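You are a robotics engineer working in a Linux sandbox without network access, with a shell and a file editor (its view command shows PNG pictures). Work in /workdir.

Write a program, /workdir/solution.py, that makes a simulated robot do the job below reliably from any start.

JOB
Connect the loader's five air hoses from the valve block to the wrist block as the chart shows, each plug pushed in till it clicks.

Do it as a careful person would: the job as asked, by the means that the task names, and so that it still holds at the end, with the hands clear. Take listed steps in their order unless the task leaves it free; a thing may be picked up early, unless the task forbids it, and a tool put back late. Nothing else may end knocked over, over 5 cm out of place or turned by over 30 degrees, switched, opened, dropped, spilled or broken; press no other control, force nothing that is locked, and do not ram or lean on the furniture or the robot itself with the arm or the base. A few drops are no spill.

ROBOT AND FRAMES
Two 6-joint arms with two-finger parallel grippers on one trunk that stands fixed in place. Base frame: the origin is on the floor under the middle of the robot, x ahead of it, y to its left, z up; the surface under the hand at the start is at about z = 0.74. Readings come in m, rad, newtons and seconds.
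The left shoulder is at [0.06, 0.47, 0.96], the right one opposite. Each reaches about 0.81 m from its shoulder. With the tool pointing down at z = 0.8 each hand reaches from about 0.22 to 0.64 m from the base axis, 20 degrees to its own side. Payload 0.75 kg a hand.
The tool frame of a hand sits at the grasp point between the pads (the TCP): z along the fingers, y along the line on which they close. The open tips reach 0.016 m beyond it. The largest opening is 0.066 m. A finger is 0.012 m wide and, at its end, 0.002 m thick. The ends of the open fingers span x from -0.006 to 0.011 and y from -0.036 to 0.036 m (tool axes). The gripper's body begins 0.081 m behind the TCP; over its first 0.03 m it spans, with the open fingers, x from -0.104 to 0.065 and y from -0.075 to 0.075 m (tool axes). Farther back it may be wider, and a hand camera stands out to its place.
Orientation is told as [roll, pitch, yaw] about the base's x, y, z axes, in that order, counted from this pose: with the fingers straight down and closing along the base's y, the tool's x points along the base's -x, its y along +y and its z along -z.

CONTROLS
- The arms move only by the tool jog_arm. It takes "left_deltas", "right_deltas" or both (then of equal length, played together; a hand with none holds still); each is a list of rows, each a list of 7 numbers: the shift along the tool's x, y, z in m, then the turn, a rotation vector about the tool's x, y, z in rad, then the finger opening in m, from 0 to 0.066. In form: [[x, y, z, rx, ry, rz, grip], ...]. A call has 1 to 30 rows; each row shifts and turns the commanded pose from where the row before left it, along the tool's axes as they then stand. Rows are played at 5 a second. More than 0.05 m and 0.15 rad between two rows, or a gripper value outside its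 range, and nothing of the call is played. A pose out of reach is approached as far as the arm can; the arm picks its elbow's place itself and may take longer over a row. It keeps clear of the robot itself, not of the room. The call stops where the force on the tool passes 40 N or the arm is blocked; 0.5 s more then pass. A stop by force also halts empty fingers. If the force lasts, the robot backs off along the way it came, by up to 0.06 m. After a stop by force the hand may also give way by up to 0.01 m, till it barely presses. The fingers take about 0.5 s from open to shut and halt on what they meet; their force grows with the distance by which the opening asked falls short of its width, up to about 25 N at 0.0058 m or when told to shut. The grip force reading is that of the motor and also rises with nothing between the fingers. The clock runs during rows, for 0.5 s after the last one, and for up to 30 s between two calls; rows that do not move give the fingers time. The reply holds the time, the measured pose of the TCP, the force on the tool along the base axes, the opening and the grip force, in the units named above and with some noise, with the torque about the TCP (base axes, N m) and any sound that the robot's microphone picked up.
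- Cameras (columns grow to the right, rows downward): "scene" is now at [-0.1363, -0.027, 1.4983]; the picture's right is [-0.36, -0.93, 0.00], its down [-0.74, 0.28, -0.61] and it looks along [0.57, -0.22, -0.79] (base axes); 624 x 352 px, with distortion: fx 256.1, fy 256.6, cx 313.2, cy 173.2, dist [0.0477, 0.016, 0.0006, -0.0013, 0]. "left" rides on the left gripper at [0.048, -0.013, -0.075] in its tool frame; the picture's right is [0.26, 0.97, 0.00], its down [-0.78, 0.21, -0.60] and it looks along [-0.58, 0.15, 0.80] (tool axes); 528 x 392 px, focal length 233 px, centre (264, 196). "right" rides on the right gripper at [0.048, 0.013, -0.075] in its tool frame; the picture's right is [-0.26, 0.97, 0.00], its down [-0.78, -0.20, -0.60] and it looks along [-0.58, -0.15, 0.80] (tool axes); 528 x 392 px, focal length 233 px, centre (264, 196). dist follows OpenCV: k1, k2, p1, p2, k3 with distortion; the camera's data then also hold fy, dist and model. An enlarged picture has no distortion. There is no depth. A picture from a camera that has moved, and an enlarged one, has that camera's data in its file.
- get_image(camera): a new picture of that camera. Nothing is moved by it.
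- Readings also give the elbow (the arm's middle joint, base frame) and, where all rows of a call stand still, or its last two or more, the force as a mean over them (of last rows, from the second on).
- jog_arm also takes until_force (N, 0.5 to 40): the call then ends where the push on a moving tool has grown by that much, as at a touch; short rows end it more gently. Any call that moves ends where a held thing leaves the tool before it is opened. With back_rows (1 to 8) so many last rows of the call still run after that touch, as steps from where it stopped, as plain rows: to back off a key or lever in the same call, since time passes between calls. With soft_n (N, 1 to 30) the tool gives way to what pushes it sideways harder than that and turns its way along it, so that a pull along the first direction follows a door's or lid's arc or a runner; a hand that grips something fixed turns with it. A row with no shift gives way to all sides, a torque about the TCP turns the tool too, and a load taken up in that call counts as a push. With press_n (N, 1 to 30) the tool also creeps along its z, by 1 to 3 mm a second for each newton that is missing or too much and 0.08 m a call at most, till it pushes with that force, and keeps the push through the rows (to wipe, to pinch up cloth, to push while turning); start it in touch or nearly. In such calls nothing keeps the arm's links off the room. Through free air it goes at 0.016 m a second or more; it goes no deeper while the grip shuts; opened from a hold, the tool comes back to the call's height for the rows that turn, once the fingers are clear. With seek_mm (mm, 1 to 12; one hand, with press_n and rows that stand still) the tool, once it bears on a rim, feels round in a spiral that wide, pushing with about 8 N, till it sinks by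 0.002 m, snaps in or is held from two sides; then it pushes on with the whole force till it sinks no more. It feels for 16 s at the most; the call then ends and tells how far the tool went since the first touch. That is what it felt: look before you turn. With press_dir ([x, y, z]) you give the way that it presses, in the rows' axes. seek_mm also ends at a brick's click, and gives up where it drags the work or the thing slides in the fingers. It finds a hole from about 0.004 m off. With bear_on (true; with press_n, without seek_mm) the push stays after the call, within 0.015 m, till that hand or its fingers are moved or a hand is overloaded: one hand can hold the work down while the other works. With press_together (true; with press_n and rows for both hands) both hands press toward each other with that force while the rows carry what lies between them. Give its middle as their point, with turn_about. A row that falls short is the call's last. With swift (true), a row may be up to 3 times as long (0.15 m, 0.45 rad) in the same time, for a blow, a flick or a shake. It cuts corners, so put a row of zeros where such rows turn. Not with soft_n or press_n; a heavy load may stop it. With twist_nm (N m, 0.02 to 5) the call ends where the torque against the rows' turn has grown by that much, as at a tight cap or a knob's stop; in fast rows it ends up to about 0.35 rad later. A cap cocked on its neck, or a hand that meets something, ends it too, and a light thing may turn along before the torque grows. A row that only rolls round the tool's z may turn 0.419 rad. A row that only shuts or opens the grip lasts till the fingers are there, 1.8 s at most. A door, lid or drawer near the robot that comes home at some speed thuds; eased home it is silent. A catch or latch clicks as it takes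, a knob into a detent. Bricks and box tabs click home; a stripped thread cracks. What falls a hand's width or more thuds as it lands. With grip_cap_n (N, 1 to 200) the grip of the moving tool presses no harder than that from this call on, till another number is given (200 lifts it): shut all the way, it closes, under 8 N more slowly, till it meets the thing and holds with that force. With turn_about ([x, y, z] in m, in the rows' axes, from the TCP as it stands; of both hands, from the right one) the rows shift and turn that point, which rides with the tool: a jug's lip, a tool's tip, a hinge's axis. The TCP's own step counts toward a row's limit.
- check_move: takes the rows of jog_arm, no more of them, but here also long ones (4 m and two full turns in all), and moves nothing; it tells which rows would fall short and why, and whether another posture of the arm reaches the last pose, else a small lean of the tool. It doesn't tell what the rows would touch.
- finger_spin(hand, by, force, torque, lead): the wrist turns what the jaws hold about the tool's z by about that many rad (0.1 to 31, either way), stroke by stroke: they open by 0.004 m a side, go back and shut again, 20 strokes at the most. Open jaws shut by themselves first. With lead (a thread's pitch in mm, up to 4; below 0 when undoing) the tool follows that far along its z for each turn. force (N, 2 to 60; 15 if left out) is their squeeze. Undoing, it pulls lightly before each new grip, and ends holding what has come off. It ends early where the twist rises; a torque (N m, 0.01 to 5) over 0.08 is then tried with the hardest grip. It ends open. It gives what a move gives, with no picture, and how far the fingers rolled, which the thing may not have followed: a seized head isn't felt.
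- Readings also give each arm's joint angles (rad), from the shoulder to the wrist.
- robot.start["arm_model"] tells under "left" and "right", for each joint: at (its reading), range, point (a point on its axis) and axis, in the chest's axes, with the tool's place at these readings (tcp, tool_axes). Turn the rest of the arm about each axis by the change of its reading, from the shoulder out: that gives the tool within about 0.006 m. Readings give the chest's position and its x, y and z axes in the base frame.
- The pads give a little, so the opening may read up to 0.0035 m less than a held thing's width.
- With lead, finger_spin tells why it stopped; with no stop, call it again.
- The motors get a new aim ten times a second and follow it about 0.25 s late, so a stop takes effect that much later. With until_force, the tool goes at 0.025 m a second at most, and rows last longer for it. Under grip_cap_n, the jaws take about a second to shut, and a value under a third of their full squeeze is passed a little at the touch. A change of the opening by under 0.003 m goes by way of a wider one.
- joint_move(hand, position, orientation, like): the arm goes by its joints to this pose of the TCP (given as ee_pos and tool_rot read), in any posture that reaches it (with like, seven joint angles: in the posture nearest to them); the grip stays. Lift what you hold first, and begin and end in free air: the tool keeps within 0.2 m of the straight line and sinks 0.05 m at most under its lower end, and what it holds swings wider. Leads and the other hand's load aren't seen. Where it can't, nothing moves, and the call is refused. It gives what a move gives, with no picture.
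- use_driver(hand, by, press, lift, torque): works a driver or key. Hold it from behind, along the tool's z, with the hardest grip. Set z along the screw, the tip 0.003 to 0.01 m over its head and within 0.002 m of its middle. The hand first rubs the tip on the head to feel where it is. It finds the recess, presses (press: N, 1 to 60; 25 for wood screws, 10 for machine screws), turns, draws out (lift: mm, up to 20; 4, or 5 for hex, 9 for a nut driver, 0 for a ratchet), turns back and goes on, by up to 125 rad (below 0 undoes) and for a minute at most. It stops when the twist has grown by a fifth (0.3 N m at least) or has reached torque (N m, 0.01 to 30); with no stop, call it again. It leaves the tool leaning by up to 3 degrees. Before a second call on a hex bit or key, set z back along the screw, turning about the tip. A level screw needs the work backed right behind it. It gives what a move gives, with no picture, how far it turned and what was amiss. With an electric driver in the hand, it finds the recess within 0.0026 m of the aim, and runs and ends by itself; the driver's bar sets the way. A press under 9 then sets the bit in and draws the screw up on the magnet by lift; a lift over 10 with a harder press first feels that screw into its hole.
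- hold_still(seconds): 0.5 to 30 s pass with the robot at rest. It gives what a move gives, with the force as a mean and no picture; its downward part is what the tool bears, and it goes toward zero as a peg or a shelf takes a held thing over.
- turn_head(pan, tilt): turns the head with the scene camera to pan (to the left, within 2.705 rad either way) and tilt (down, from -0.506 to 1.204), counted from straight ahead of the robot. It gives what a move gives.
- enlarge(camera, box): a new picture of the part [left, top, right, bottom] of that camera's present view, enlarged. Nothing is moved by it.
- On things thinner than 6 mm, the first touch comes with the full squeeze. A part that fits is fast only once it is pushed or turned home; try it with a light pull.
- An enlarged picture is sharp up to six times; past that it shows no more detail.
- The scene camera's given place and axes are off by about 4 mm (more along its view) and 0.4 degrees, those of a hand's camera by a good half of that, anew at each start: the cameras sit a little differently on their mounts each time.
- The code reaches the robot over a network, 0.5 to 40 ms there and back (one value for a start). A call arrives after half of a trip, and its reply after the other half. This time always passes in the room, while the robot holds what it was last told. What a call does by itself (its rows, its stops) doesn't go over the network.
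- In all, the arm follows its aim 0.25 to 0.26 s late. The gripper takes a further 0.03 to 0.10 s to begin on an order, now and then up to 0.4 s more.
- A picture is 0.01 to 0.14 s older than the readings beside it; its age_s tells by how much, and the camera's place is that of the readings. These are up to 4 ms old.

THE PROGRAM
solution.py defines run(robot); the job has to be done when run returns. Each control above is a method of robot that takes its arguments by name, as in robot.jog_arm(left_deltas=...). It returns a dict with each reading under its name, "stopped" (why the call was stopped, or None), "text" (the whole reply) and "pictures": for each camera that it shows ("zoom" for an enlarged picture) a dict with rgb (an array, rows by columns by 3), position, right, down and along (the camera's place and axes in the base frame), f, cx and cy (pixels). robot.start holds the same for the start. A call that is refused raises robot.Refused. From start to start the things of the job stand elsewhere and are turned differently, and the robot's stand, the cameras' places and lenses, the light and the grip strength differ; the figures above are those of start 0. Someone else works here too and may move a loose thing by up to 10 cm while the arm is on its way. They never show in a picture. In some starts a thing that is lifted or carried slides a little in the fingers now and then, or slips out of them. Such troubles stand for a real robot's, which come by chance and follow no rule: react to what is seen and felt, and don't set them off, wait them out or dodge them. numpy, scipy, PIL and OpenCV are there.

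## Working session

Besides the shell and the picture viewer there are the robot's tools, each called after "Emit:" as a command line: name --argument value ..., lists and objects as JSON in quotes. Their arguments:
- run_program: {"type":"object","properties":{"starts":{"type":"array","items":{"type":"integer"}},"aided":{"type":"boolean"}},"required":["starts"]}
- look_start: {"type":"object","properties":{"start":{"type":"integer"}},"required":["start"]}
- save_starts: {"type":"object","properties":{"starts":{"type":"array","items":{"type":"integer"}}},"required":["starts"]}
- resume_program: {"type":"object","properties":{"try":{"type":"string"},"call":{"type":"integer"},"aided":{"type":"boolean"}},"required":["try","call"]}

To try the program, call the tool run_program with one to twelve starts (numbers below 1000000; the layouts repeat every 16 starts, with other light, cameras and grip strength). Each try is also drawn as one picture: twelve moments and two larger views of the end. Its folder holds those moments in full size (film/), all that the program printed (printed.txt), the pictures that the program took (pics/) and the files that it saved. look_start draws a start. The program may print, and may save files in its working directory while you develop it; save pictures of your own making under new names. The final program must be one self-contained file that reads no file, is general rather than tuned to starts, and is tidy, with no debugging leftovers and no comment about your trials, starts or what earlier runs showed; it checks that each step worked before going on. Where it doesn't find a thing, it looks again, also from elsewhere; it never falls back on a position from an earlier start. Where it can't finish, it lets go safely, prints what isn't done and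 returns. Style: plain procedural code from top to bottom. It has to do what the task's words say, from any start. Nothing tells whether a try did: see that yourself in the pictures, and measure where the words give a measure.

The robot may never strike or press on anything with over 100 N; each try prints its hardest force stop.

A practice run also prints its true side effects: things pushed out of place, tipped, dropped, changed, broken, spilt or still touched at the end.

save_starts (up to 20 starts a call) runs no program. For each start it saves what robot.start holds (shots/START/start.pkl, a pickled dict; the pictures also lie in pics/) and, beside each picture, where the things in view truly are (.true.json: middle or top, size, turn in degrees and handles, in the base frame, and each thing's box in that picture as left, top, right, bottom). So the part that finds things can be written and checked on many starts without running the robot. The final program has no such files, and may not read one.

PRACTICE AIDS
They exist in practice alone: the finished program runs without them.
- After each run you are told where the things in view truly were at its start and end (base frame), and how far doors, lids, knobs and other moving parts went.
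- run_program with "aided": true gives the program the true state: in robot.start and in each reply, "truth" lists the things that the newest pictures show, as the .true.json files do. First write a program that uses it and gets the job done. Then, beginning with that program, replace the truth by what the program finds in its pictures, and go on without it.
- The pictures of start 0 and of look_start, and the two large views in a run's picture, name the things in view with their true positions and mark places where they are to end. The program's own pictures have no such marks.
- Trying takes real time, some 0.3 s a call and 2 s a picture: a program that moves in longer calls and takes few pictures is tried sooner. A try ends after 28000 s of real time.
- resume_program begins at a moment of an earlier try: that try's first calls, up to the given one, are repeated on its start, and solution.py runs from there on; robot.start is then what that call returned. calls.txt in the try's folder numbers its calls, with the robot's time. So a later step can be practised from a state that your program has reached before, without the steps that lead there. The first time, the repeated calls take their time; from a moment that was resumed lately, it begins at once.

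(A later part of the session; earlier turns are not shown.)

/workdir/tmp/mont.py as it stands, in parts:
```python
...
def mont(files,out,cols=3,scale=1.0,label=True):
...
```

```bash
cd /workdir; cat dev/ctl.py; cat solution.py; cat tmp/mont.py tmp/an5.py tmp/an11.py
```

```text
from plug import *
np.set_printoptions(precision=4,suppress=True,linewidth=200)
HI=np.array([4,4,10,6,1,5])*1e-3; LO=np.array([-4,-20,-3,-6,-4,-5])*1e-3
def meas(b,h):
    K=b.K[h]; return K.ik(*pose(b.r,h),joints(b.r,h))
def gojoints(b,h,qc,**k):
    p,R,_=b.K[h].fk(qc); return b.go(h,p,R,**k)
def settle(b,h,p,R,n=6,tol=0.0008,dbg=False):
    K=b.K[h]
    for it in range(n):
        q=meas(b,h); qs=K.ik(p,R,q); e=qs-q; pm,Rm=pose(b.r,h)
        if dbg: print('  settle',it,np.round((p-pm)*1e3,1),np.round(e*1e3),np.round((K.ik(*b.cmd[h],q)-q)*1e3))
        if np.linalg.norm(p-pm)<tol and np.linalg.norm(m2rv(Rm.T@R))<0.012: break
        o=K.ik(*b.cmd[h],q)-q
        o=np.where(e>0.0012,np.maximum(o,HI)+e,np.where(e<-0.0012,np.minimum(o,LO)+e,o))
        gojoints(b,h,q+o,step=0.005)
    return p-pose(b.r,h)[0]
def zoom_at(b,name,cam,P,half):
    H,W=cam['rgb'].shape[:2]; u,v=proj(cam,P)[0]; hv=half*H/W
    u=np.clip(u,half,W-half); v=np.clip(v,hv,H-hv)
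    return b.zoom(name,[u-half,v-hv,u+half,v+hv])
def survey(b):
    b.K={h:Kin(b.log[0][2],h) for h in('left','right')}
    b.go('left',[0.30,0.42,1.02],R0); b.go('right',[0.30,-0.45,1.02],R0)
    b.call('turn_head',pan=-0.08,tilt=0.85)
    c=b.pic('scene'); b.scene=c
    z=zoom_at(b,'scene',c,[0.55,-0.08,0.8],c['f']*0.45)
    B=[]
    for s,P,yaw in sorted(find_port_rows(z)[:2],key=lambda r:-r[1][1]):
        z=zoom_at(b,'scene',c,P+[0.01,0,0.01],52); P,yaw,_,sc,_=refine_block(z,P,yaw); B.append(learn_block(z,P,yaw))
    b.B=B
    return B
def port(blk,k): return blk['centre']+blk['R'][:,1]*(2-k)*PITCH
def toolR(a,phi,roll=0):
    a=np.array(a,float); a/=np.linalg.norm(a)
    return rv2m(a*roll)@frame(-UP*np.cos(phi)+a*np.sin(phi),-a)
def look_block(b,h,x0=np.zeros(6)):
    c=b.pic(h); p,R=pose(b.r,h); o=locate(c,b.B,p,x0)
    print(h,'locate',None if o is None else (np.round(o[0][:3]*1e3,1),np.round(np.degrees(o[0][3:]),1),o[1],round(o[2],2)))
    return None if o is None else o[0]
def toread(x,p,R): return p-x[:3],rv2m(x[3:]).T@R
def truth(r,name,near):
    T=[t for t in r.get('truth',[]) if t['name']==name]
    return min(T,key=lambda t:np.linalg.norm(np.array(t['centre'])-near)) if T else None
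def resume(robot,run,n):
    log=pickle.load(open(f'/workdir/runs/{run}/log.pkl','rb'))[:n+1]
    b=Bot.__new__(Bot); b.robot=robot; b.log=log; b.cmd=dict(log[n][3]); b.g={'left':0.066,'right':0.066}
    for nm,k,r,c in log:
        if 'left_ee_pos' in r: b.r=r
        for h in b.g:
            if h+'_deltas' in k and nm=='jog_arm': b.g[h]=k[h+'_deltas'][-1][6]
    b.K={h:Kin(log[0][2],h) for h in b.g}
    zs=[r['pictures']['zoom'] for nm,k,r,c in log if nm=='enlarge']
    b.scene=[r['pictures']['scene'] for nm,k,r,c in log if nm=='get_image' and k['camera']=='scene'][0]
    b.B=[learn_block(z,*refine_block(z,P,yaw)[:2]) for z,(s,P,yaw) in zip(zs[1:],sorted(find_port_rows(zs[0])[:2],key=lambda r:-r[1][1]))]
    return b
def inhand(b,h,ct,at,cam=None):
    cam=cam or b.zoom(h,[176,110,352,240]); p,Rt=pose(b.r,h); G=edge_maps(cam)
    c0=p+Rt@ct; a=Rt@at; R=plugR(a)
    F=[fit_plug(cam,G,c0,plugR(a,ro),c0,R,np.eye(3)/0.01,R[:,1:].T/0.1,(1.2,0.8,0.5,0.35,0.25)) for ro in np.radians([0,15,30,45,-7])]
    c,R,s=max(F,key=lambda f:f[2])
    return Rt.T@(c-p),Rt.T@R[:,0],s,cam
def play(b,h,poses,**k):
    rw=[]; p0,Ra=b.cmd[h]
    for p,R in poses: rw+=rows(p0,Ra,p,R,b.g[h],0.045,0.14); p0,Ra=p,R
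    b.cmd[h]=(p0,Ra); r=b.call('jog_arm',**{h+'_deltas':rw},**k)
    if r['stopped']: print('STOP',r['stopped'])
    return r
EDGE={h:np.array([[-4.5,-20,-7,-6,-4,-5],[4.5,5,8,6,2,5]])*1e-3 for h in('left','right')}
def creep(b,h,p,R,extra_q=0,learn=True,dbg=False,speed=0.001):
    K=b.K[h]; q=meas(b,h); qs=K.ik(p,R,q); e=qs-q; lo,hi=EDGE[h]; pm=pose(b.r,h)[0]
    up=e>0.0008; dn=e<-0.0008; mid=(lo+hi)/2; o=K.ik(*b.cmd[h],q)-q-extra_q
    edge=np.where(up,hi,np.where(dn,lo,np.clip(o,mid+0.7*(lo-mid),mid+0.7*(hi-mid)))); e=e*(up|dn)
    n=int(np.clip(np.ceil(np.linalg.norm(p-pm)/speed),2,12))
    Q=[q+extra_q+mid+0.85*(edge-mid)]+[q+extra_q+edge+e*(i+1)/n for i in range(n)]
    r=play(b,h,[K.fk(x)[:2] for x in Q])
    q2=meas(b,h); o=Q[-1]-extra_q-q2; mv=q2-q
    if learn:
        hi+=np.where(up&((mv>0.0008)|(o>hi)),0.6*(o-hi),0); lo+=np.where(dn&((mv<-0.0008)|(o<lo)),0.6*(o-lo),0)
    if dbg: print('  creep err',np.round((pose(r,h)[0]-p)*1e3,1),'e',np.round(e*1e3),'mv',np.round(mv*1e3),'o',np.round(o*1e3),r[h+'_force'],extra(r['text']))
    return r
def settle(b,h,p,R,n=6,tol=0.0009,dbg=False):
    for it in range(n):
        pm,Rm=pose(b.r,h)
        if np.linalg.norm(p-pm)<tol and np.linalg.norm(m2rv(Rm.T@R))<0.012: break
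        creep(b,h,p,R,dbg=dbg)
    return p-pose(b.r,h)[0]
KP=np.array([77,240,210,46,95,30.])
def nudge(b,h,p,R,gain=1.0,step=0.01,**k):
    pm,Rm=pose(b.r,h); pc,Rc=b.cmd[h]
    return b.go(h,pc+gain*(p-pm),rv2m(gain*m2rv(R@Rm.T))@Rc,step=step,**k)
def glide(b,h,p,R,axis,ds,gain=0.7,dbg=True):
    """along a line toward p"""
    for i,d in enumerate(ds):
        pm,Rm=pose(b.r,h); pc,Rc=b.cmd[h]; e=p+d*axis-pm; ax=axis*(e@axis)
        b.go(h,pc+ax+gain*(e-ax),rv2m(gain*m2rv(R@Rm.T))@Rc,step=0.003)
        if dbg: print('  glide',d,np.round((pose(b.r,h)[0]-p-d*axis)*1e3,1),np.round(m2rv(pose(b.r,h)[1]@R.T)*1e3),b.r[h+'_force'],extra(b.r['text']))
def push(b,h,p,R,axis,ct,Fs,lead=0.0015,each=None):
    K=b.K[h]; base=b.cmd[h]; off=(base[0]-pose(b.r,h)[0])@axis
    for F in Fs:
        pm,Rm=pose(b.r,h); e=p-pm; e-=axis*(e@axis)
        bp=base[0]+0.5*e; bp+=axis*(off+lead-(bp-pm)@axis); base=(bp,rv2m(0.3*m2rv(R@Rm.T))@base[1])
        q=joints(b.r,h); J=K.fk(q)[2]; W=np.r_[axis*F,np.cross(Rm@ct,axis*F)]
        r=b.go(h,*K.fk(K.ik(*base,q)+J.T@W/KP)[:2],step=0.004,still=1)
        print('  push',F,np.round((pose(r,h)[0]-p)*1e3,1),np.round(m2rv(pose(r,h)[1]@R.T)*1e3),r[h+'_force'],r[h+'_opening'],extra(r['text']),[k for k in r if 'sound' in k])
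        if each: each(F)
        if 'click' in r['text'] or r['stopped']: break
    return base
def touch(b,h,p,R):
    for i in range(10):
        pm=pose(b.r,h)[0]; pc=b.cmd[h][0]
        b.go(h,pc+np.r_[0.5*(p-pm)[:2],-0.003],step=0.002); dz=pose(b.r,h)[0][2]-pm[2]
        print('  touch',np.round((pose(b.r,h)[0]-p)*1e3,1),b.r[h+'_force'])
        if i and dz>-0.0008: break
import sys; sys.path.insert(0,'/workdir/dev')
from ctl import *
def run(robot):
    b=Bot(robot); B=survey(b)
    try:
        T={}
        for P,half in(([0.38,0.12,0.75],78),([0.38,-0.30,0.75],78),([0.73,-0.05,0.87],70)):
            zoom_at(b,'scene',b.scene,P,half)
        for l in b.log:
            for t in l[2].get('truth',[]):
                if t['name'].endswith('air hose'): T[t['name'].split()[0]]=t
        for h,sg,blk in(('left',1,B[0]),('right',-1,B[1])):
            y=blk['centre'][1]
            for p,R in(([0.45,y,0.87],toolR([1,0,0],0.45)),([0.45,y+0.03*sg,0.87],toolR([1,0,0],0.45,-0.5*sg)),([0.46,y,0.90],toolR([1,sg,0],0.4)),([0.47,y+0.03*sg,0.92],toolR([0,sg,0],0.3,-0.4*sg)),([0.45,y+0.05*sg,0.90],toolR([1,-0.8*sg,0],0.4))):
                b.go(h,p,R,g=0.066,step=0.04); look_block(b,h); print(extra(b.r['text']))
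            b.go(h,[0.27,y+0.03*sg,0.98],toolR([1,0,0],-0.1),step=0.04); b.pic(h); print(extra(b.r['text']))
            for c,t in sorted(T.items(),key=lambda kv:kv[1]['centre'][0]):
                e=sorted([np.array(t['corners'][0]),np.array(t['corners'][2])],key=lambda p:-sg*p[1]); a=e[0]-e[1]; a[2]=0; a/=np.linalg.norm(a); C=e[0]+0.019*a
                R=toolR(a,0.44,0.3*sg if C[0]<0.24 else -0.3*sg if C[0]>0.45 else 0); P=C+[0,0,0.06]-0.016*R[:,2]
                b.go(h,P,R,g=0.034,step=0.04); print(c,extra(b.r['text'])); b.zoom(h,[132,10,396,206])
            b.go(h,[0.30,0.42 if h=='left' else -0.45,1.02],R0,step=0.04)
    finally: b.save()
import sys,cv2,numpy as np
def mont(files,out,cols=3,scale=1.0,label=True):
    ims=[]
    for f in files:
        im=cv2.imread(f) if isinstance(f,str) else f
        if scale!=1: im=cv2.resize(im,None,fx=scale,fy=scale,interpolation=cv2.INTER_CUBIC if scale>1 else cv2.INTER_AREA)
        if label and isinstance(f,str): cv2.putText(im,f[-32:],(3,12),0,0.4,(255,0,255),1)
        ims.append(im)
    h=max(i.shape[0] for i in ims); w=max(i.shape[1] for i in ims)
    rows=(len(ims)+cols-1)//cols
    M=np.zeros((rows*h,cols*w,3),np.uint8)
    for k,i in enumerate(ims):
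        M[k//cols*h:k//cols*h+i.shape[0],k%cols*w:k%cols*w+i.shape[1]]=i
    cv2.imwrite(out,M)
if __name__=='__main__':
    mont(sys.argv[4:],sys.argv[1],int(sys.argv[2]),float(sys.argv[3]))
import sys,time; sys.path.insert(0,'dev'); sys.path.insert(0,'tmp')
from plug import *
import plug
from mont import mont
np.set_printoptions(precision=4,suppress=True,linewidth=200)
def pics(run):
    log=pickle.load(open(f'runs/{run}/log.pkl','rb')); out=[]
    for i,(n,k,r,cmd) in enumerate(log):
        if 'left_ee_pos' in r: last=r
        if n in('get_image','enlarge'): out.append((i,n,k['camera'],list(r['pictures'].values())[0],last))
    return out
if __name__=='__main__':
  Z=[p for p in pics('007_start0') if p[1]=='enlarge' and p[2]=='left']
  Z4=[p for p in pics('004_start0') if p[1]=='enlarge' and p[2]=='left']
  ims=[]
  for (i,n,h,cam,r),uv,d in zip(Z+[Z4[2],Z4[0]],[(291,163),(281,195),(271,182),(271,182),(271,182),(372,163),(445,55)],[.125,.09,.09,.09,.09,.155,.155]):
    p,Rt=pose(r,h); v=ray(cam,*uv); c0=cam['position']+v/np.linalg.norm(v)*d
    a=Rt@[-np.cos(0.35),0,np.sin(0.35)]
    if d>0.15:
        c0=onz(cam,*uv,0.752); a=onz(cam,uv[0]+50,uv[1]+(-5 if uv[0]<400 else 8),0.752)-c0
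    R=plugR(a); G=edge_maps(cam); t=time.time()
    F=[fit_plug(cam,G,c0,plugR(a,ro),c0,R,np.eye(3)/0.01,R[:,1:].T/0.1) for ro in np.radians([0,15,30,45])]
    c,R,s=max(F,key=lambda f:f[2])
    print(i,np.round([f[2] for f in F],2),'c',c,'tool c',Rt.T@(c-p)*1e3,'axis',Rt.T@R[:,0],'tip',Rt.T@(c+R[:,0]*NOSE_TIP-p)*1e3,round(time.time()-t,2))
    im=draw_plug(cam,c,R); u,v=(proj(cam,c)[0]*2).astype(int); im=cv2.copyMakeBorder(im,300,300,300,300,0)
    ims.append(im[v+20:v+560,u+80:u+520])
  mont(ims,'tmp/a.png',4)
import sys,json,glob; sys.path.insert(0,'dev')
from ctl import *
def matcol(rgb):
    L=np.log(blur(rgb.astype(np.float32),1.5)[::3,::3].reshape(-1,3)+4); g=(L[:,0]+L[:,2])/2-L[:,1]
    m=(g<-0.09)&(g>-0.42)&(L[:,1]>np.log(45))&(np.abs(L[:,0]-L[:,2])<0.45)
    c=np.median(L[m]-L[m][:,1:2],0)
    return c+np.median(L[m][:,1])
ims=[]
for s in(0,4,5,9,12,14):
    img=np.full((600,600,3),40,np.uint8)
    log=pickle.load(open(f'runs/018_start{s}/log.pkl','rb'))
    Z=[list(r['pictures'].values())[0] for n,k,r,_ in log if n=='enlarge' and k['camera']=='scene']
    for c in Z:
        M=matcol(c['rgb']); print(s,np.exp(M).round(),np.round(M-M[1],2))
    for c in Z[3:5]:
        M=matcol(c['rgb'])
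        L=np.log(blur(c['rgb'].astype(np.float32),0.7).reshape(-1,3)+4)-M
        u=(250+(L[:,0]-L[:,1])*200).astype(int).clip(0,599); v=(200-(L[:,2]-L[:,1])*200).astype(int).clip(0,599); ok=L.max(1)>-0.9
        img[v[ok],u[ok]]=np.clip(np.exp(L[ok]+M)[:,::-1]*1.5,0,255)
    for t in np.arange(-2,2.1,0.5):
        cv2.line(img,(int(250+t*200),0),(int(250+t*200),900),(90,90,90)); cv2.line(img,(0,int(200+t*200)),(900,int(200+t*200)),(90,90,90))
    ims.append(img)
sys.path.insert(0,'tmp'); from mont import mont
mont(ims,'tmp/a.png',3)
```

```bash
cd /workdir; cat runs/017_start0/printed.txt; cat runs/017_start0/calls.txt | tail -60; ls runs/017_start0 runs/018_start0/pics | head -60; cat shots/0/pics/*scene.true.json | head -150
```

```text
left locate (array([ 4.4, -0.7,  0.2]), array([ 3.3, -1.3, -1.3]), 18, 0.16)
  glide -0.007 [-4.3  2.2 -1.8] [9. 4. 6.] [-4.5, 6.7, 2.0] []
  glide 0 [-2.7 -1.5 -1.7] [-1. -1. -8.] [-5.5, 5.4, 1.4] []
far score 0.63 [-0.0036  0.0035  0.0152] [-0.8805  0.0016  0.474 ] tip-port [-31.7  -2.   -3.1] axis [ 0.9995 -0.0071  0.0309] centre [0.458  0.0782 0.7811] [([0.459, 0.077, 0.783], -30.0, 91)]
  glide -0.022 [-1.3 -0.4 -2.2] [ -2. -14.  -3.] [-5.2, 6.1, 1.3] []
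  glide -0.016 [-0.7 -0.9 -0.8] [-3. -4. -1.] [-6.2, 5.7, 2.0] []
  glide -0.011 [ 1.7 -0.2  0.8] [ 5.  4. -1.] [-5.7, 6.1, 1.8] []
near score 0.61 [-0.0034  0.0033  0.0146] [-0.8897 -0.0006  0.4565] tip-port [-9.8 -0.4  1.6] axis [ 0.9999 -0.0062  0.0156] centre [0.4799 0.0798 0.7862] [([0.481, 0.079, 0.787], -162.0, 89)]
  glide -0.008 [-1.1 -1.3 -0.1] [-2. -6. -1.] [-5.2, 6.6, 1.6] []
  glide -0.005 [0.7 0.7 0.1] [-2. -6.  1.] [-6.6, 6.5, 1.4] []
  glide -0.003 [ 0.4  1.3 -0.1] [-3.  5.  1.] [-6.4, 6.4, 1.5] []
  glide -0.001 [ 0.2  1.  -0. ] [ 6.  1. -1.] [-5.2, 6.4, 2.3] []
  glide 0.001 [-1.  -0.7  0.2] [0. 1. 2.] [-4.9, 4.4, 1.8] []
  glide 0.003 [ 0.1  0.5 -0.1] [-3.  5.  4.] [-5.4, 6.5, 1.6] []
in score 0.62 [-0.0039  0.0036  0.0152] [-0.9022  0.0148  0.431 ] tip-port [3.8 1.3 0. ] axis [0.9996 0.0165 0.0234] centre [0.4935 0.081  0.7845] [([0.493, 0.08, 0.785], -113.0, 89)]
  push 1 [ 4.6  0.5 -0.2] [-1.  5.  5.] [-8.5, 8.1, 3.2] 0.0161 [] []
       [([0.495, 0.08, 0.785], -114.0, 89)]
  push 3 [ 5.4  0.6 -0.3] [0. 1. 2.] [-7.7, 4.3, 1.9] 0.0161 [] []
       [([0.496, 0.08, 0.785], -111.0, 89)]
  push 5 [ 7.6  1.  -0.4] [ 2. -2. -2.] [-8.8, 4.9, 1.7] 0.0161 [] []
       [([0.498, 0.08, 0.785], -104.0, 90)]
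  push 7 [ 9.2  0.8 -0.3] [ 7. -1.  0.] [-15.4, 9.1, 2.2] 0.0161 [] []
       [([0.499, 0.08, 0.785], -106.0, 90)]
  push 9 [10.   1.  -0.4] [ 9. -1.  1.] [-17.1, 7.7, 3.1] 0.0161 [] []
       [([0.5, 0.08, 0.785], -109.0, 90)]
  push 11 [14.1  1.1 -0.2] [ 1.  0. -2.] [-17.1, 8.0, 2.4] 0.0161 ['heard: snap'] []
       [([0.504, 0.08, 0.785], -107.0, 90)]
  push 13 [15.   1.2 -0.5] [6. 8. 0.] [-27.1, 13.8, 5.7] 0.0161 [] []
       [([0.504, 0.08, 0.785], -81.0, 90)]
  push 15 [16.2  1.2 -0.9] [10.  6. -0.] [-27.4, 13.5, 3.3] 0.0161 [] []
       [([0.504, 0.08, 0.785], -82.0, 90)]
  push 17 [18.4  1.3 -1.1] [7. 4. 2.] [-28.2, 12.8, 4.6] 0.0161 [] []
       [([0.504, 0.08, 0.785], -85.0, 90)]
  push 19 [22.2  1.8 -0.6] [ 6. -1.  2.] [-28.5, 9.8, 1.5] 0.0161 [] []
       [([0.504, 0.08, 0.785], -90.0, 90)]
  push 21 [25.7  1.7 -0.3] [ 6. -0.  3.] [-33.6, 13.3, 4.3] 0.0163 [] []
       [([0.504, 0.08, 0.785], -94.0, 90)]
end score 0.35 [-0.0031  0.0033  0.0142] [-0.8806 -0.0056  0.4738] tip-port [25.3  1.8 -0.6] axis [ 0.9998 -0.0049 -0.0189] centre [0.515  0.082  0.7849] [([0.504, 0.08, 0.785], -93.0, 90)]
[]
17 22.7 s enlarge
18 23.7 s jog_arm
19 24.6 s jog_arm
20 25.6 s jog_arm
21 26.5 s jog_arm
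22 27.4 s jog_arm
23 27.5 s enlarge
24 29.0 s jog_arm
25 29.1 s enlarge
26 30.8 s jog_arm
27 30.7 s enlarge
28 38.2 s jog_arm
29 38.2 s get_image
30 40.3 s jog_arm
31 41.5 s jog_arm
32 42.9 s jog_arm
33 46.8 s jog_arm
34 46.9 s enlarge
35 47.1 s get_image
36 47.2 s enlarge
37 48.5 s jog_arm
38 49.7 s jog_arm
39 50.6 s jog_arm
40 50.7 s enlarge
41 50.9 s get_image
42 51.0 s enlarge
43 51.7 s jog_arm
44 52.7 s jog_arm
45 53.4 s jog_arm
46 54.1 s jog_arm
47 54.9 s jog_arm
48 55.8 s jog_arm
49 55.9 s enlarge
50 56.1 s get_image
51 56.1 s enlarge
52 57.3 s jog_arm
53 57.3 s enlarge
54 58.5 s jog_arm
55 58.5 s enlarge
56 59.7 s jog_arm
57 59.7 s enlarge
58 61.1 s jog_arm
59 61.1 s enlarge
60 62.3 s jog_arm
61 62.3 s enlarge
62 63.5 s jog_arm
63 63.5 s enlarge
64 64.9 s jog_arm
65 64.9 s enlarge
66 66.0 s jog_arm
67 66.1 s enlarge
68 67.2 s jog_arm
69 67.3 s enlarge
70 68.6 s jog_arm
71 68.7 s enlarge
72 70.0 s jog_arm
73 70.1 s enlarge
74 70.1 s enlarge
75 70.4 s get_image
76 70.4 s enlarge
runs/017_start0:
calls.txt
film
film.png
log.pkl
pics
printed.txt
solution.py

runs/018_start0/pics:
000_left.json
000_left.png
000_right.json
000_right.png
000_scene.json
000_scene.png
005_scene.json
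005_scene.png
006_zoom.json
006_zoom.png
007_zoom.json
007_zoom.png
008_zoom.json
008_zoom.png
009_zoom.json
009_zoom.png
010_zoom.json
010_zoom.png
011_zoom.json
011_zoom.png
014_left.json
014_left.png
016_left.json
016_left.png
018_left.json
018_left.png
021_left.json
021_left.png
023_left.json
023_left.png
026_left.json
026_left.png
028_zoom.json
028_zoom.png
030_zoom.json
030_zoom.png
033_zoom.json
033_zoom.png
035_zoom.json
035_zoom.png
037_zoom.json
037_zoom.png
041_right.json
041_right.png
043_right.json
043_right.png
046_right.json
046_right.png
048_right.json
048_right.png
{"time_s": 0.0, "things": [{"name": "green air hose", "centre": [0.325, -0.167, 0.744], "corners": [[0.313, -0.376, 0.748], [0.313, -0.376, 0.748], [0.364, 0.038, 0.748], [0.364, 0.038, 0.748]], "top_z": 0.748, "box": [242, 182, 360, 207]}, {"name": "green hose plug", "centre": [0.371, 0.058, 0.748], "size": [0.015, 0.018, 0.046], "yaw": 50.0, "tilt": 90, "foot_top_z": [0.74, 0.755], "box": [228, 204, 243, 209]}, {"name": "green hose plug", "centre": [0.315, -0.397, 0.748], "size": [0.015, 0.018, 0.046], "yaw": 116.0, "tilt": 90, "foot_top_z": [0.74, 0.755], "box": [359, 177, 370, 184]}, {"name": "blue air hose", "centre": [0.239, -0.004, 0.744], "corners": [[0.2, 0.202, 0.748], [0.278, -0.21, 0.748], [0.278, -0.21, 0.748], [0.2, 0.202, 0.748]], "top_z": 0.748, "box": [227, 204, 320, 255]}, {"name": "blue hose plug", "centre": [0.282, -0.231, 0.748], "size": [0.015, 0.018, 0.046], "yaw": 21.0, "tilt": 90, "foot_top_z": [0.74, 0.755], "box": [320, 198, 332, 205]}, {"name": "white air hose", "centre": [0.28, -0.101, 0.75], "corners": [[0.301, 0.104, 0.748], [0.316, -0.303, 0.749], [0.316, -0.303, 0.749], [0.301, 0.104, 0.748]], "top_z": 0.758, "box": [225, 187, 340, 230]}, {"name": "white hose plug",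 "centre": [0.307, 0.124, 0.748], "size": [0.015, 0.018, 0.046], "yaw": 165.0, "tilt": 90, "foot_top_z": [0.736, 0.759], "box": [210, 227, 225, 233]}, {"name": "white hose plug", "centre": [0.323, -0.323, 0.748], "size": [0.015, 0.018, 0.046], "yaw": 21.0, "tilt": 88, "foot_top_z": [0.736, 0.76], "box": [340, 180, 350, 188]}, {"name": "red air hose", "centre": [0.421, -0.021, 0.745], "corners": [[0.366, -0.223, 0.748], [0.366, -0.223, 0.748], [0.473, 0.183, 0.748], [0.473, 0.183, 0.748]], "top_z": 0.748, "box": [193, 183, 314, 194]}, {"name": "red hose plug", "centre": [0.478, 0.203, 0.748], "size": [0.015, 0.018, 0.046], "yaw": 27.0, "tilt": 90, "foot_top_z": [0.74, 0.755], "box": [179, 191, 194, 197]}, {"name": "red hose plug", "centre": [0.361, -0.243, 0.748], "size": [0.015, 0.018, 0.046], "yaw": 106.0, "tilt": 90, "foot_top_z": [0.74, 0.755], "box": [314, 180, 327, 185]}, {"name": "yellow air hose", "centre": [0.435, -0.074, 0.743], "corners": [[0.403, 0.133, 0.748], [0.447, -0.28, 0.748], [0.447, -0.28, 0.748], [0.403, 0.133, 0.748]], "top_z": 0.748, "box": [211, 162, 320, 206]}, {"name": "yellow hose plug", "centre": [0.403, 0.154, 0.748], "size": [0.015, 0.018, 0.046], "yaw": 53.0, "tilt": 90, "foot_top_z": [0.74, 0.755], "box": [196, 204, 211, 211]}, {"name": "yellow hose plug", "centre": [0.443, -0.3, 0.748], "size": [0.015, 0.018, 0.046], "yaw": 36.0, "tilt": 90, "foot_top_z": [0.74, 0.755], "box": [320, 160, 332, 164]}, {"name": "new cartridge", "centre": [0.385, -0.5, 0.77], "size": [0.038, 0.038, 0.06], "yaw": 90.0, "tilt": 0, "foot_top_z": [0.74, 0.8], "box": [375, 146, 388, 164]}]}
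```

View /workdir/start0/pics/000_scene.png

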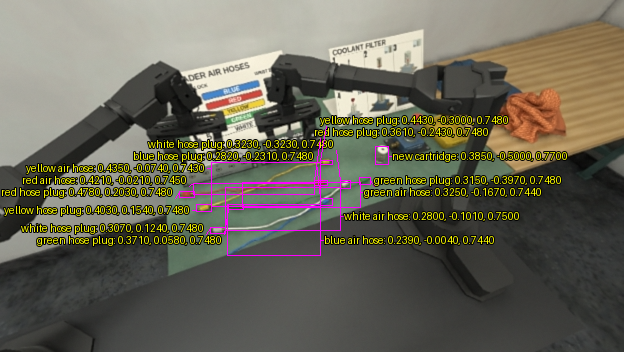

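```bash
cd /workdir; python3 tmp/mont.py tmp/a.png 2 1.2 runs/018_start0/pics/005_scene.png runs/018_start0/pics/006_zoom.png runs/018_start0/pics/007_zoom.png runs/018_start0/pics/008_zoom.png runs/018_start0/pics/009_zoom.png runs/018_start0/pics/010_zoom.png runs/018_start0/pics/011_zoom.png runs/018_start0/pics/026_left.png; cat runs/018_start0/printed.txt
```

```text
left locate (array([ 3.7, -0.5,  0.5]), array([ 3.4, -1. , -1.2]), 27, 0.09)
[]
left locate (array([-2.1, -4. , -4.5]), array([ 3.1, -0.2, -2.8]), 37, 0.14)
[]
left locate (array([ 5.9, -0.4,  2.9]), array([ 3.3, -0.9, -0.4]), 26, 0.12)
[]
left locate (array([7.1, 2.3, 4.2]), array([ 3.1, -1.3, -1.1]), 8, 0.14)
[]
left locate (array([-1.7,  1.3, -3.4]), array([ 3.3, -0.4, -2.1]), 34, 0.18)
[]
[]
blue ["left hand out of reach, approached as far as the arm can: row 14 (row 14: the arm would meet the robot's body; short by 0.008 m and 0.07 rad)"]
white []
green []
red []
yellow []
right locate (array([-1.6,  3.3,  3.9]), array([ 0.1, -1.3,  1.4]), 26, 0.12)
[]
right locate (array([-1.4, -1.7,  2.6]), array([-1.2, -1.7,  0.5]), 35, 0.18)
[]
right locate (array([0.9, 0.2, 3.8]), array([ 0.1, -1.4,  1.3]), 28, 0.1)
[]
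right locate (array([-2. , -0.7,  3.6]), array([-0.4, -1.6,  1. ]), 11, 0.22)
[]
right locate (array([-2.3,  2.5,  2.9]), array([-0.6, -1.7,  0.6]), 35, 0.19)
[]
[]
blue []
white []
green []
red []
yellow []
```

View /workdir/tmp/a.png

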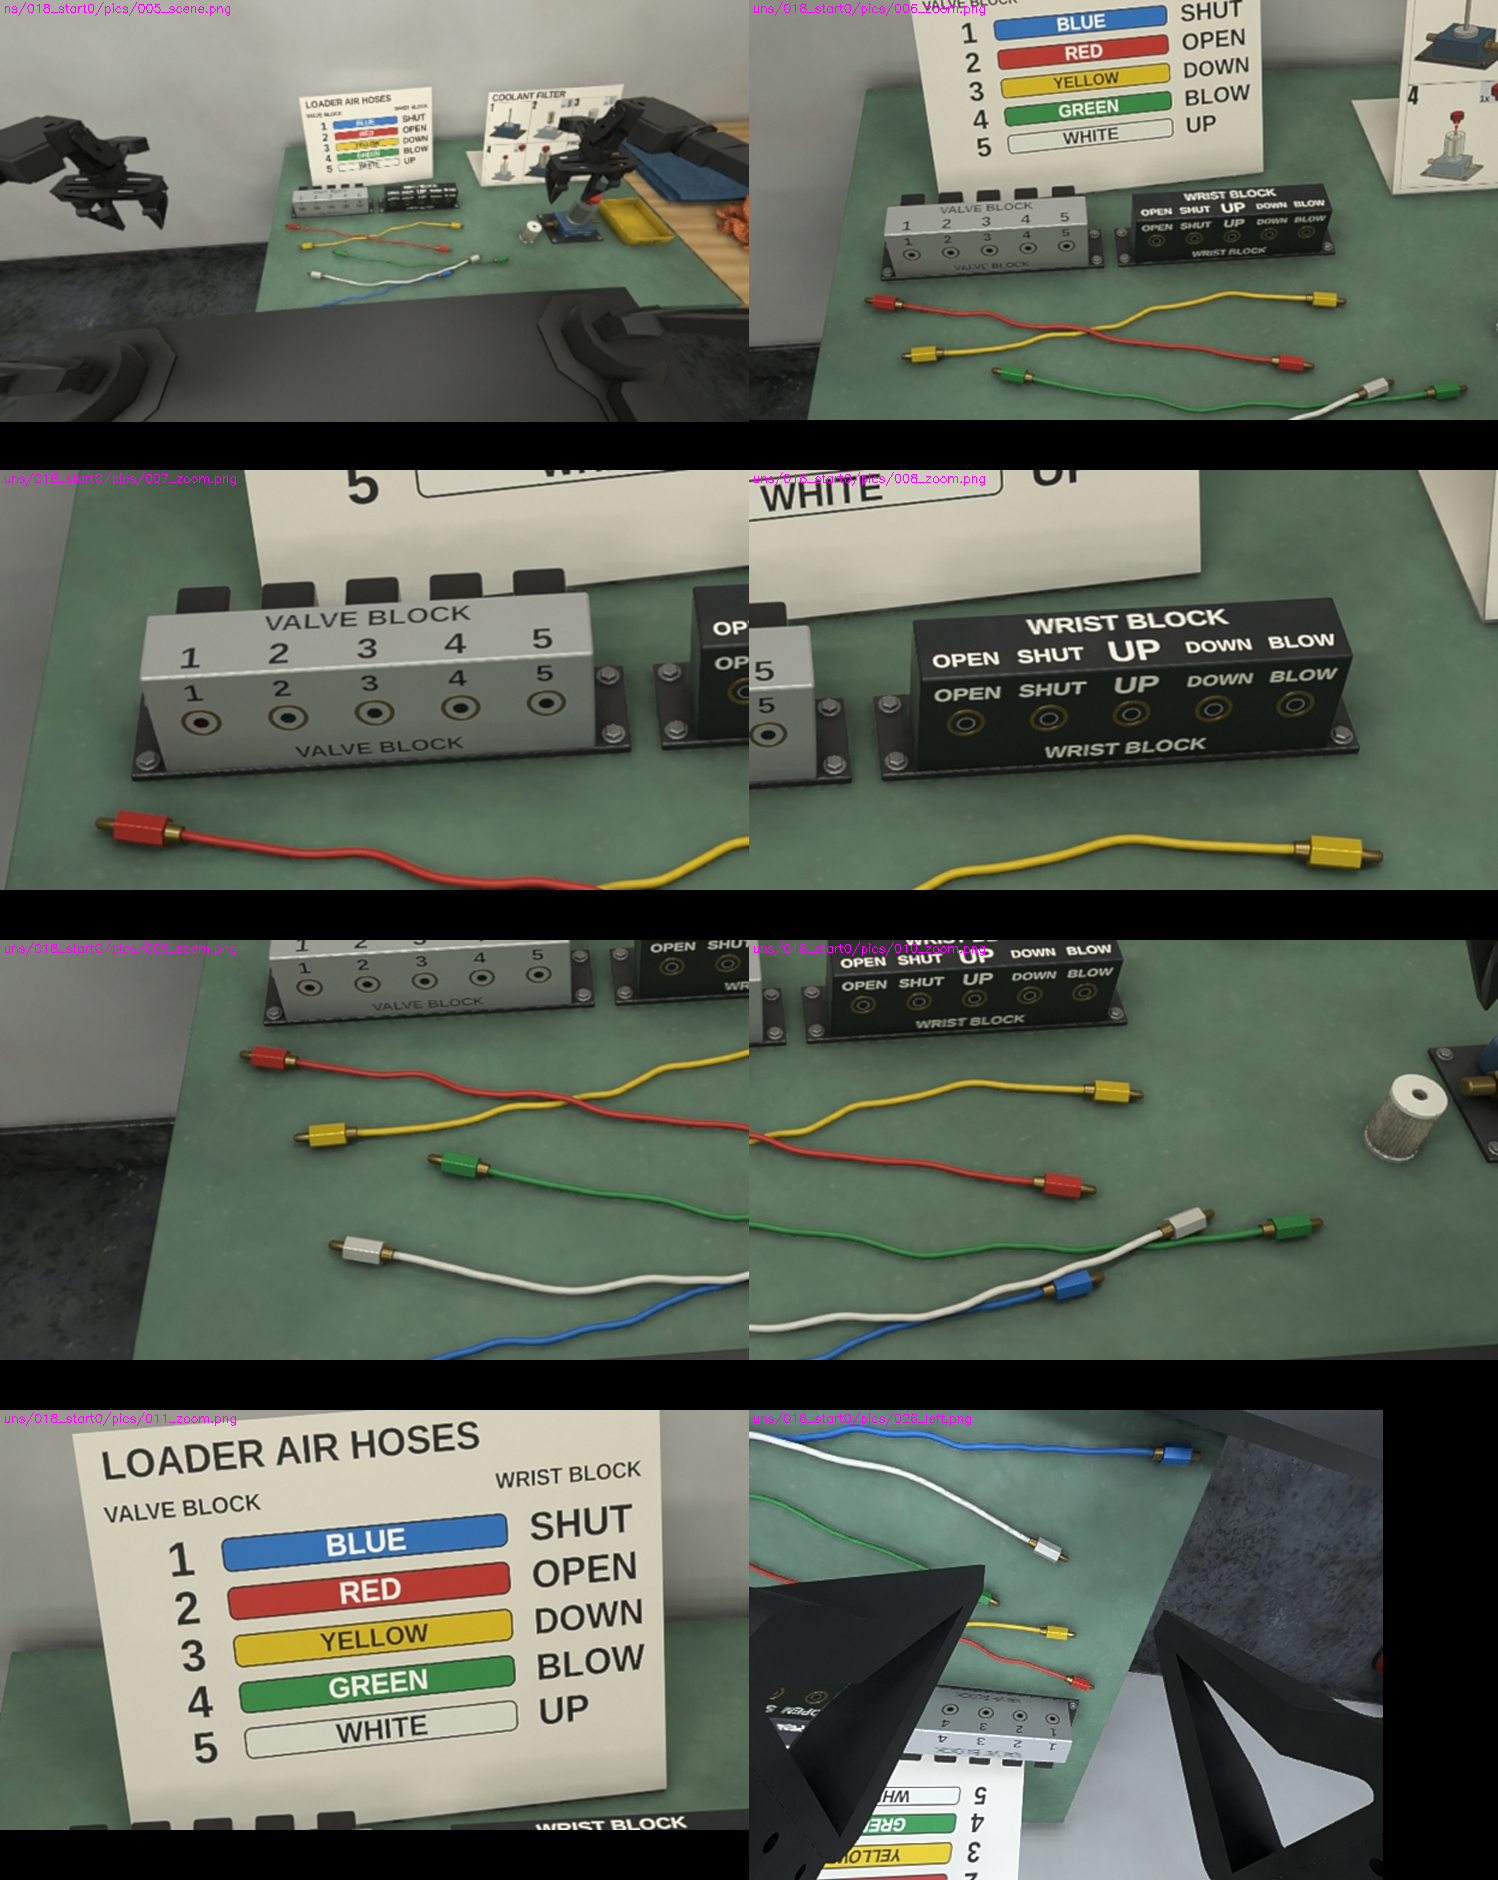

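```bash
cd /workdir; ls runs/017_start0/pics/*.png | head -40; python3 tmp/mont.py tmp/a.png 3 1.0 $(ls runs/017_start0/pics/*.png | tail -n +1 | grep -E "0(27|29|34|35|40|41|49|50|63)_")
```

```text
runs/017_start0/pics/034_zoom.png
runs/017_start0/pics/037_left.png
runs/017_start0/pics/043_zoom.png
runs/017_start0/pics/044_left.png
runs/017_start0/pics/045_zoom.png
runs/017_start0/pics/049_zoom.png
runs/017_start0/pics/050_left.png
runs/017_start0/pics/051_zoom.png
runs/017_start0/pics/059_zoom.png
runs/017_start0/pics/060_left.png
runs/017_start0/pics/061_zoom.png
runs/017_start0/pics/063_zoom.png
runs/017_start0/pics/066_zoom.png
runs/017_start0/pics/068_zoom.png
runs/017_start0/pics/070_zoom.png
runs/017_start0/pics/072_zoom.png
runs/017_start0/pics/074_zoom.png
runs/017_start0/pics/077_zoom.png
runs/017_start0/pics/079_zoom.png
runs/017_start0/pics/081_zoom.png
runs/017_start0/pics/083_zoom.png
runs/017_start0/pics/086_zoom.png
runs/017_start0/pics/087_zoom.png
runs/017_start0/pics/088_left.png
runs/017_start0/pics/089_zoom.png
```

View /workdir/tmp/a.png

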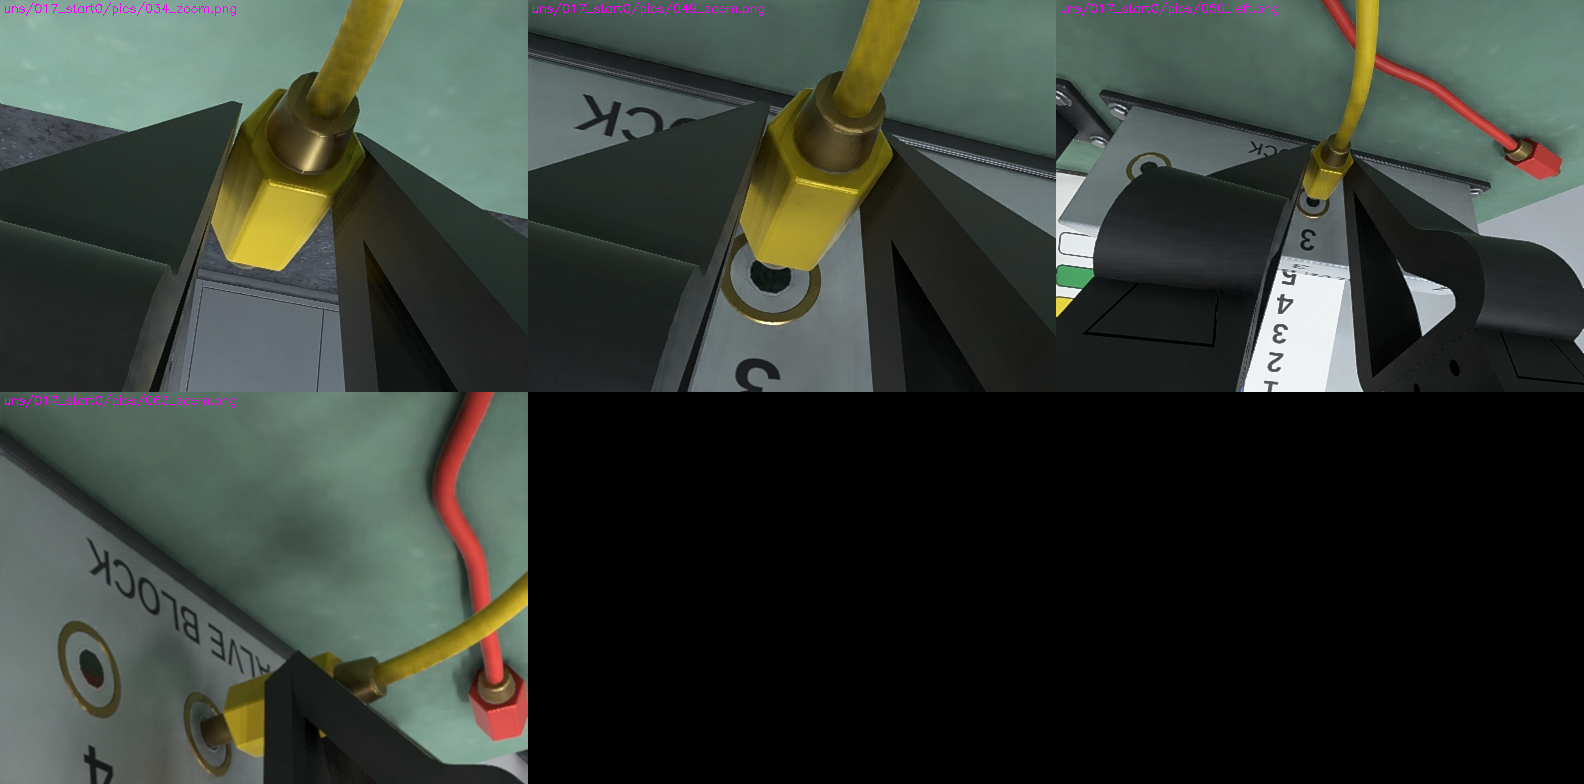

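```bash
cd /workdir; ls runs/018_start4/pics/*.png | tr '\n' ' '; python3 - <<'E'
import sys,glob; sys.path.insert(0,'tmp')
from mont import mont
f=[]
for s in (0,4,9):
    R=sorted(glob.glob(f'runs/018_start{s}/pics/*_right.png')); Z=sorted(glob.glob(f'runs/018_start{s}/pics/*_zoom.png'))
    f+=[R[1],R[-1],Z[-5],Z[-4]]
mont(f,'tmp/a.png',4,0.9)
E
```

```text
runs/018_start4/pics/000_left.png runs/018_start4/pics/000_right.png runs/018_start4/pics/000_scene.png runs/018_start4/pics/005_scene.png runs/018_start4/pics/006_zoom.png runs/018_start4/pics/007_zoom.png runs/018_start4/pics/008_zoom.png runs/018_start4/pics/009_zoom.png runs/018_start4/pics/010_zoom.png runs/018_start4/pics/011_zoom.png runs/018_start4/pics/014_left.png runs/018_start4/pics/016_left.png runs/018_start4/pics/018_left.png runs/018_start4/pics/021_left.png runs/018_start4/pics/023_left.png runs/018_start4/pics/026_left.png runs/018_start4/pics/028_zoom.png runs/018_start4/pics/030_zoom.png runs/018_start4/pics/033_zoom.png runs/018_start4/pics/035_zoom.png runs/018_start4/pics/037_zoom.png runs/018_start4/pics/041_right.png runs/018_start4/pics/043_right.png runs/018_start4/pics/046_right.png runs/018_start4/pics/048_right.png runs/018_start4/pics/051_right.png runs/018_start4/pics/053_right.png runs/018_start4/pics/056_zoom.png runs/018_start4/pics/058_zoom.png runs/018_start4/pics/060_zoom.png runs/018_start4/pics/062_zoom.png runs/018_start4/pics/064_zoom.png 
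```

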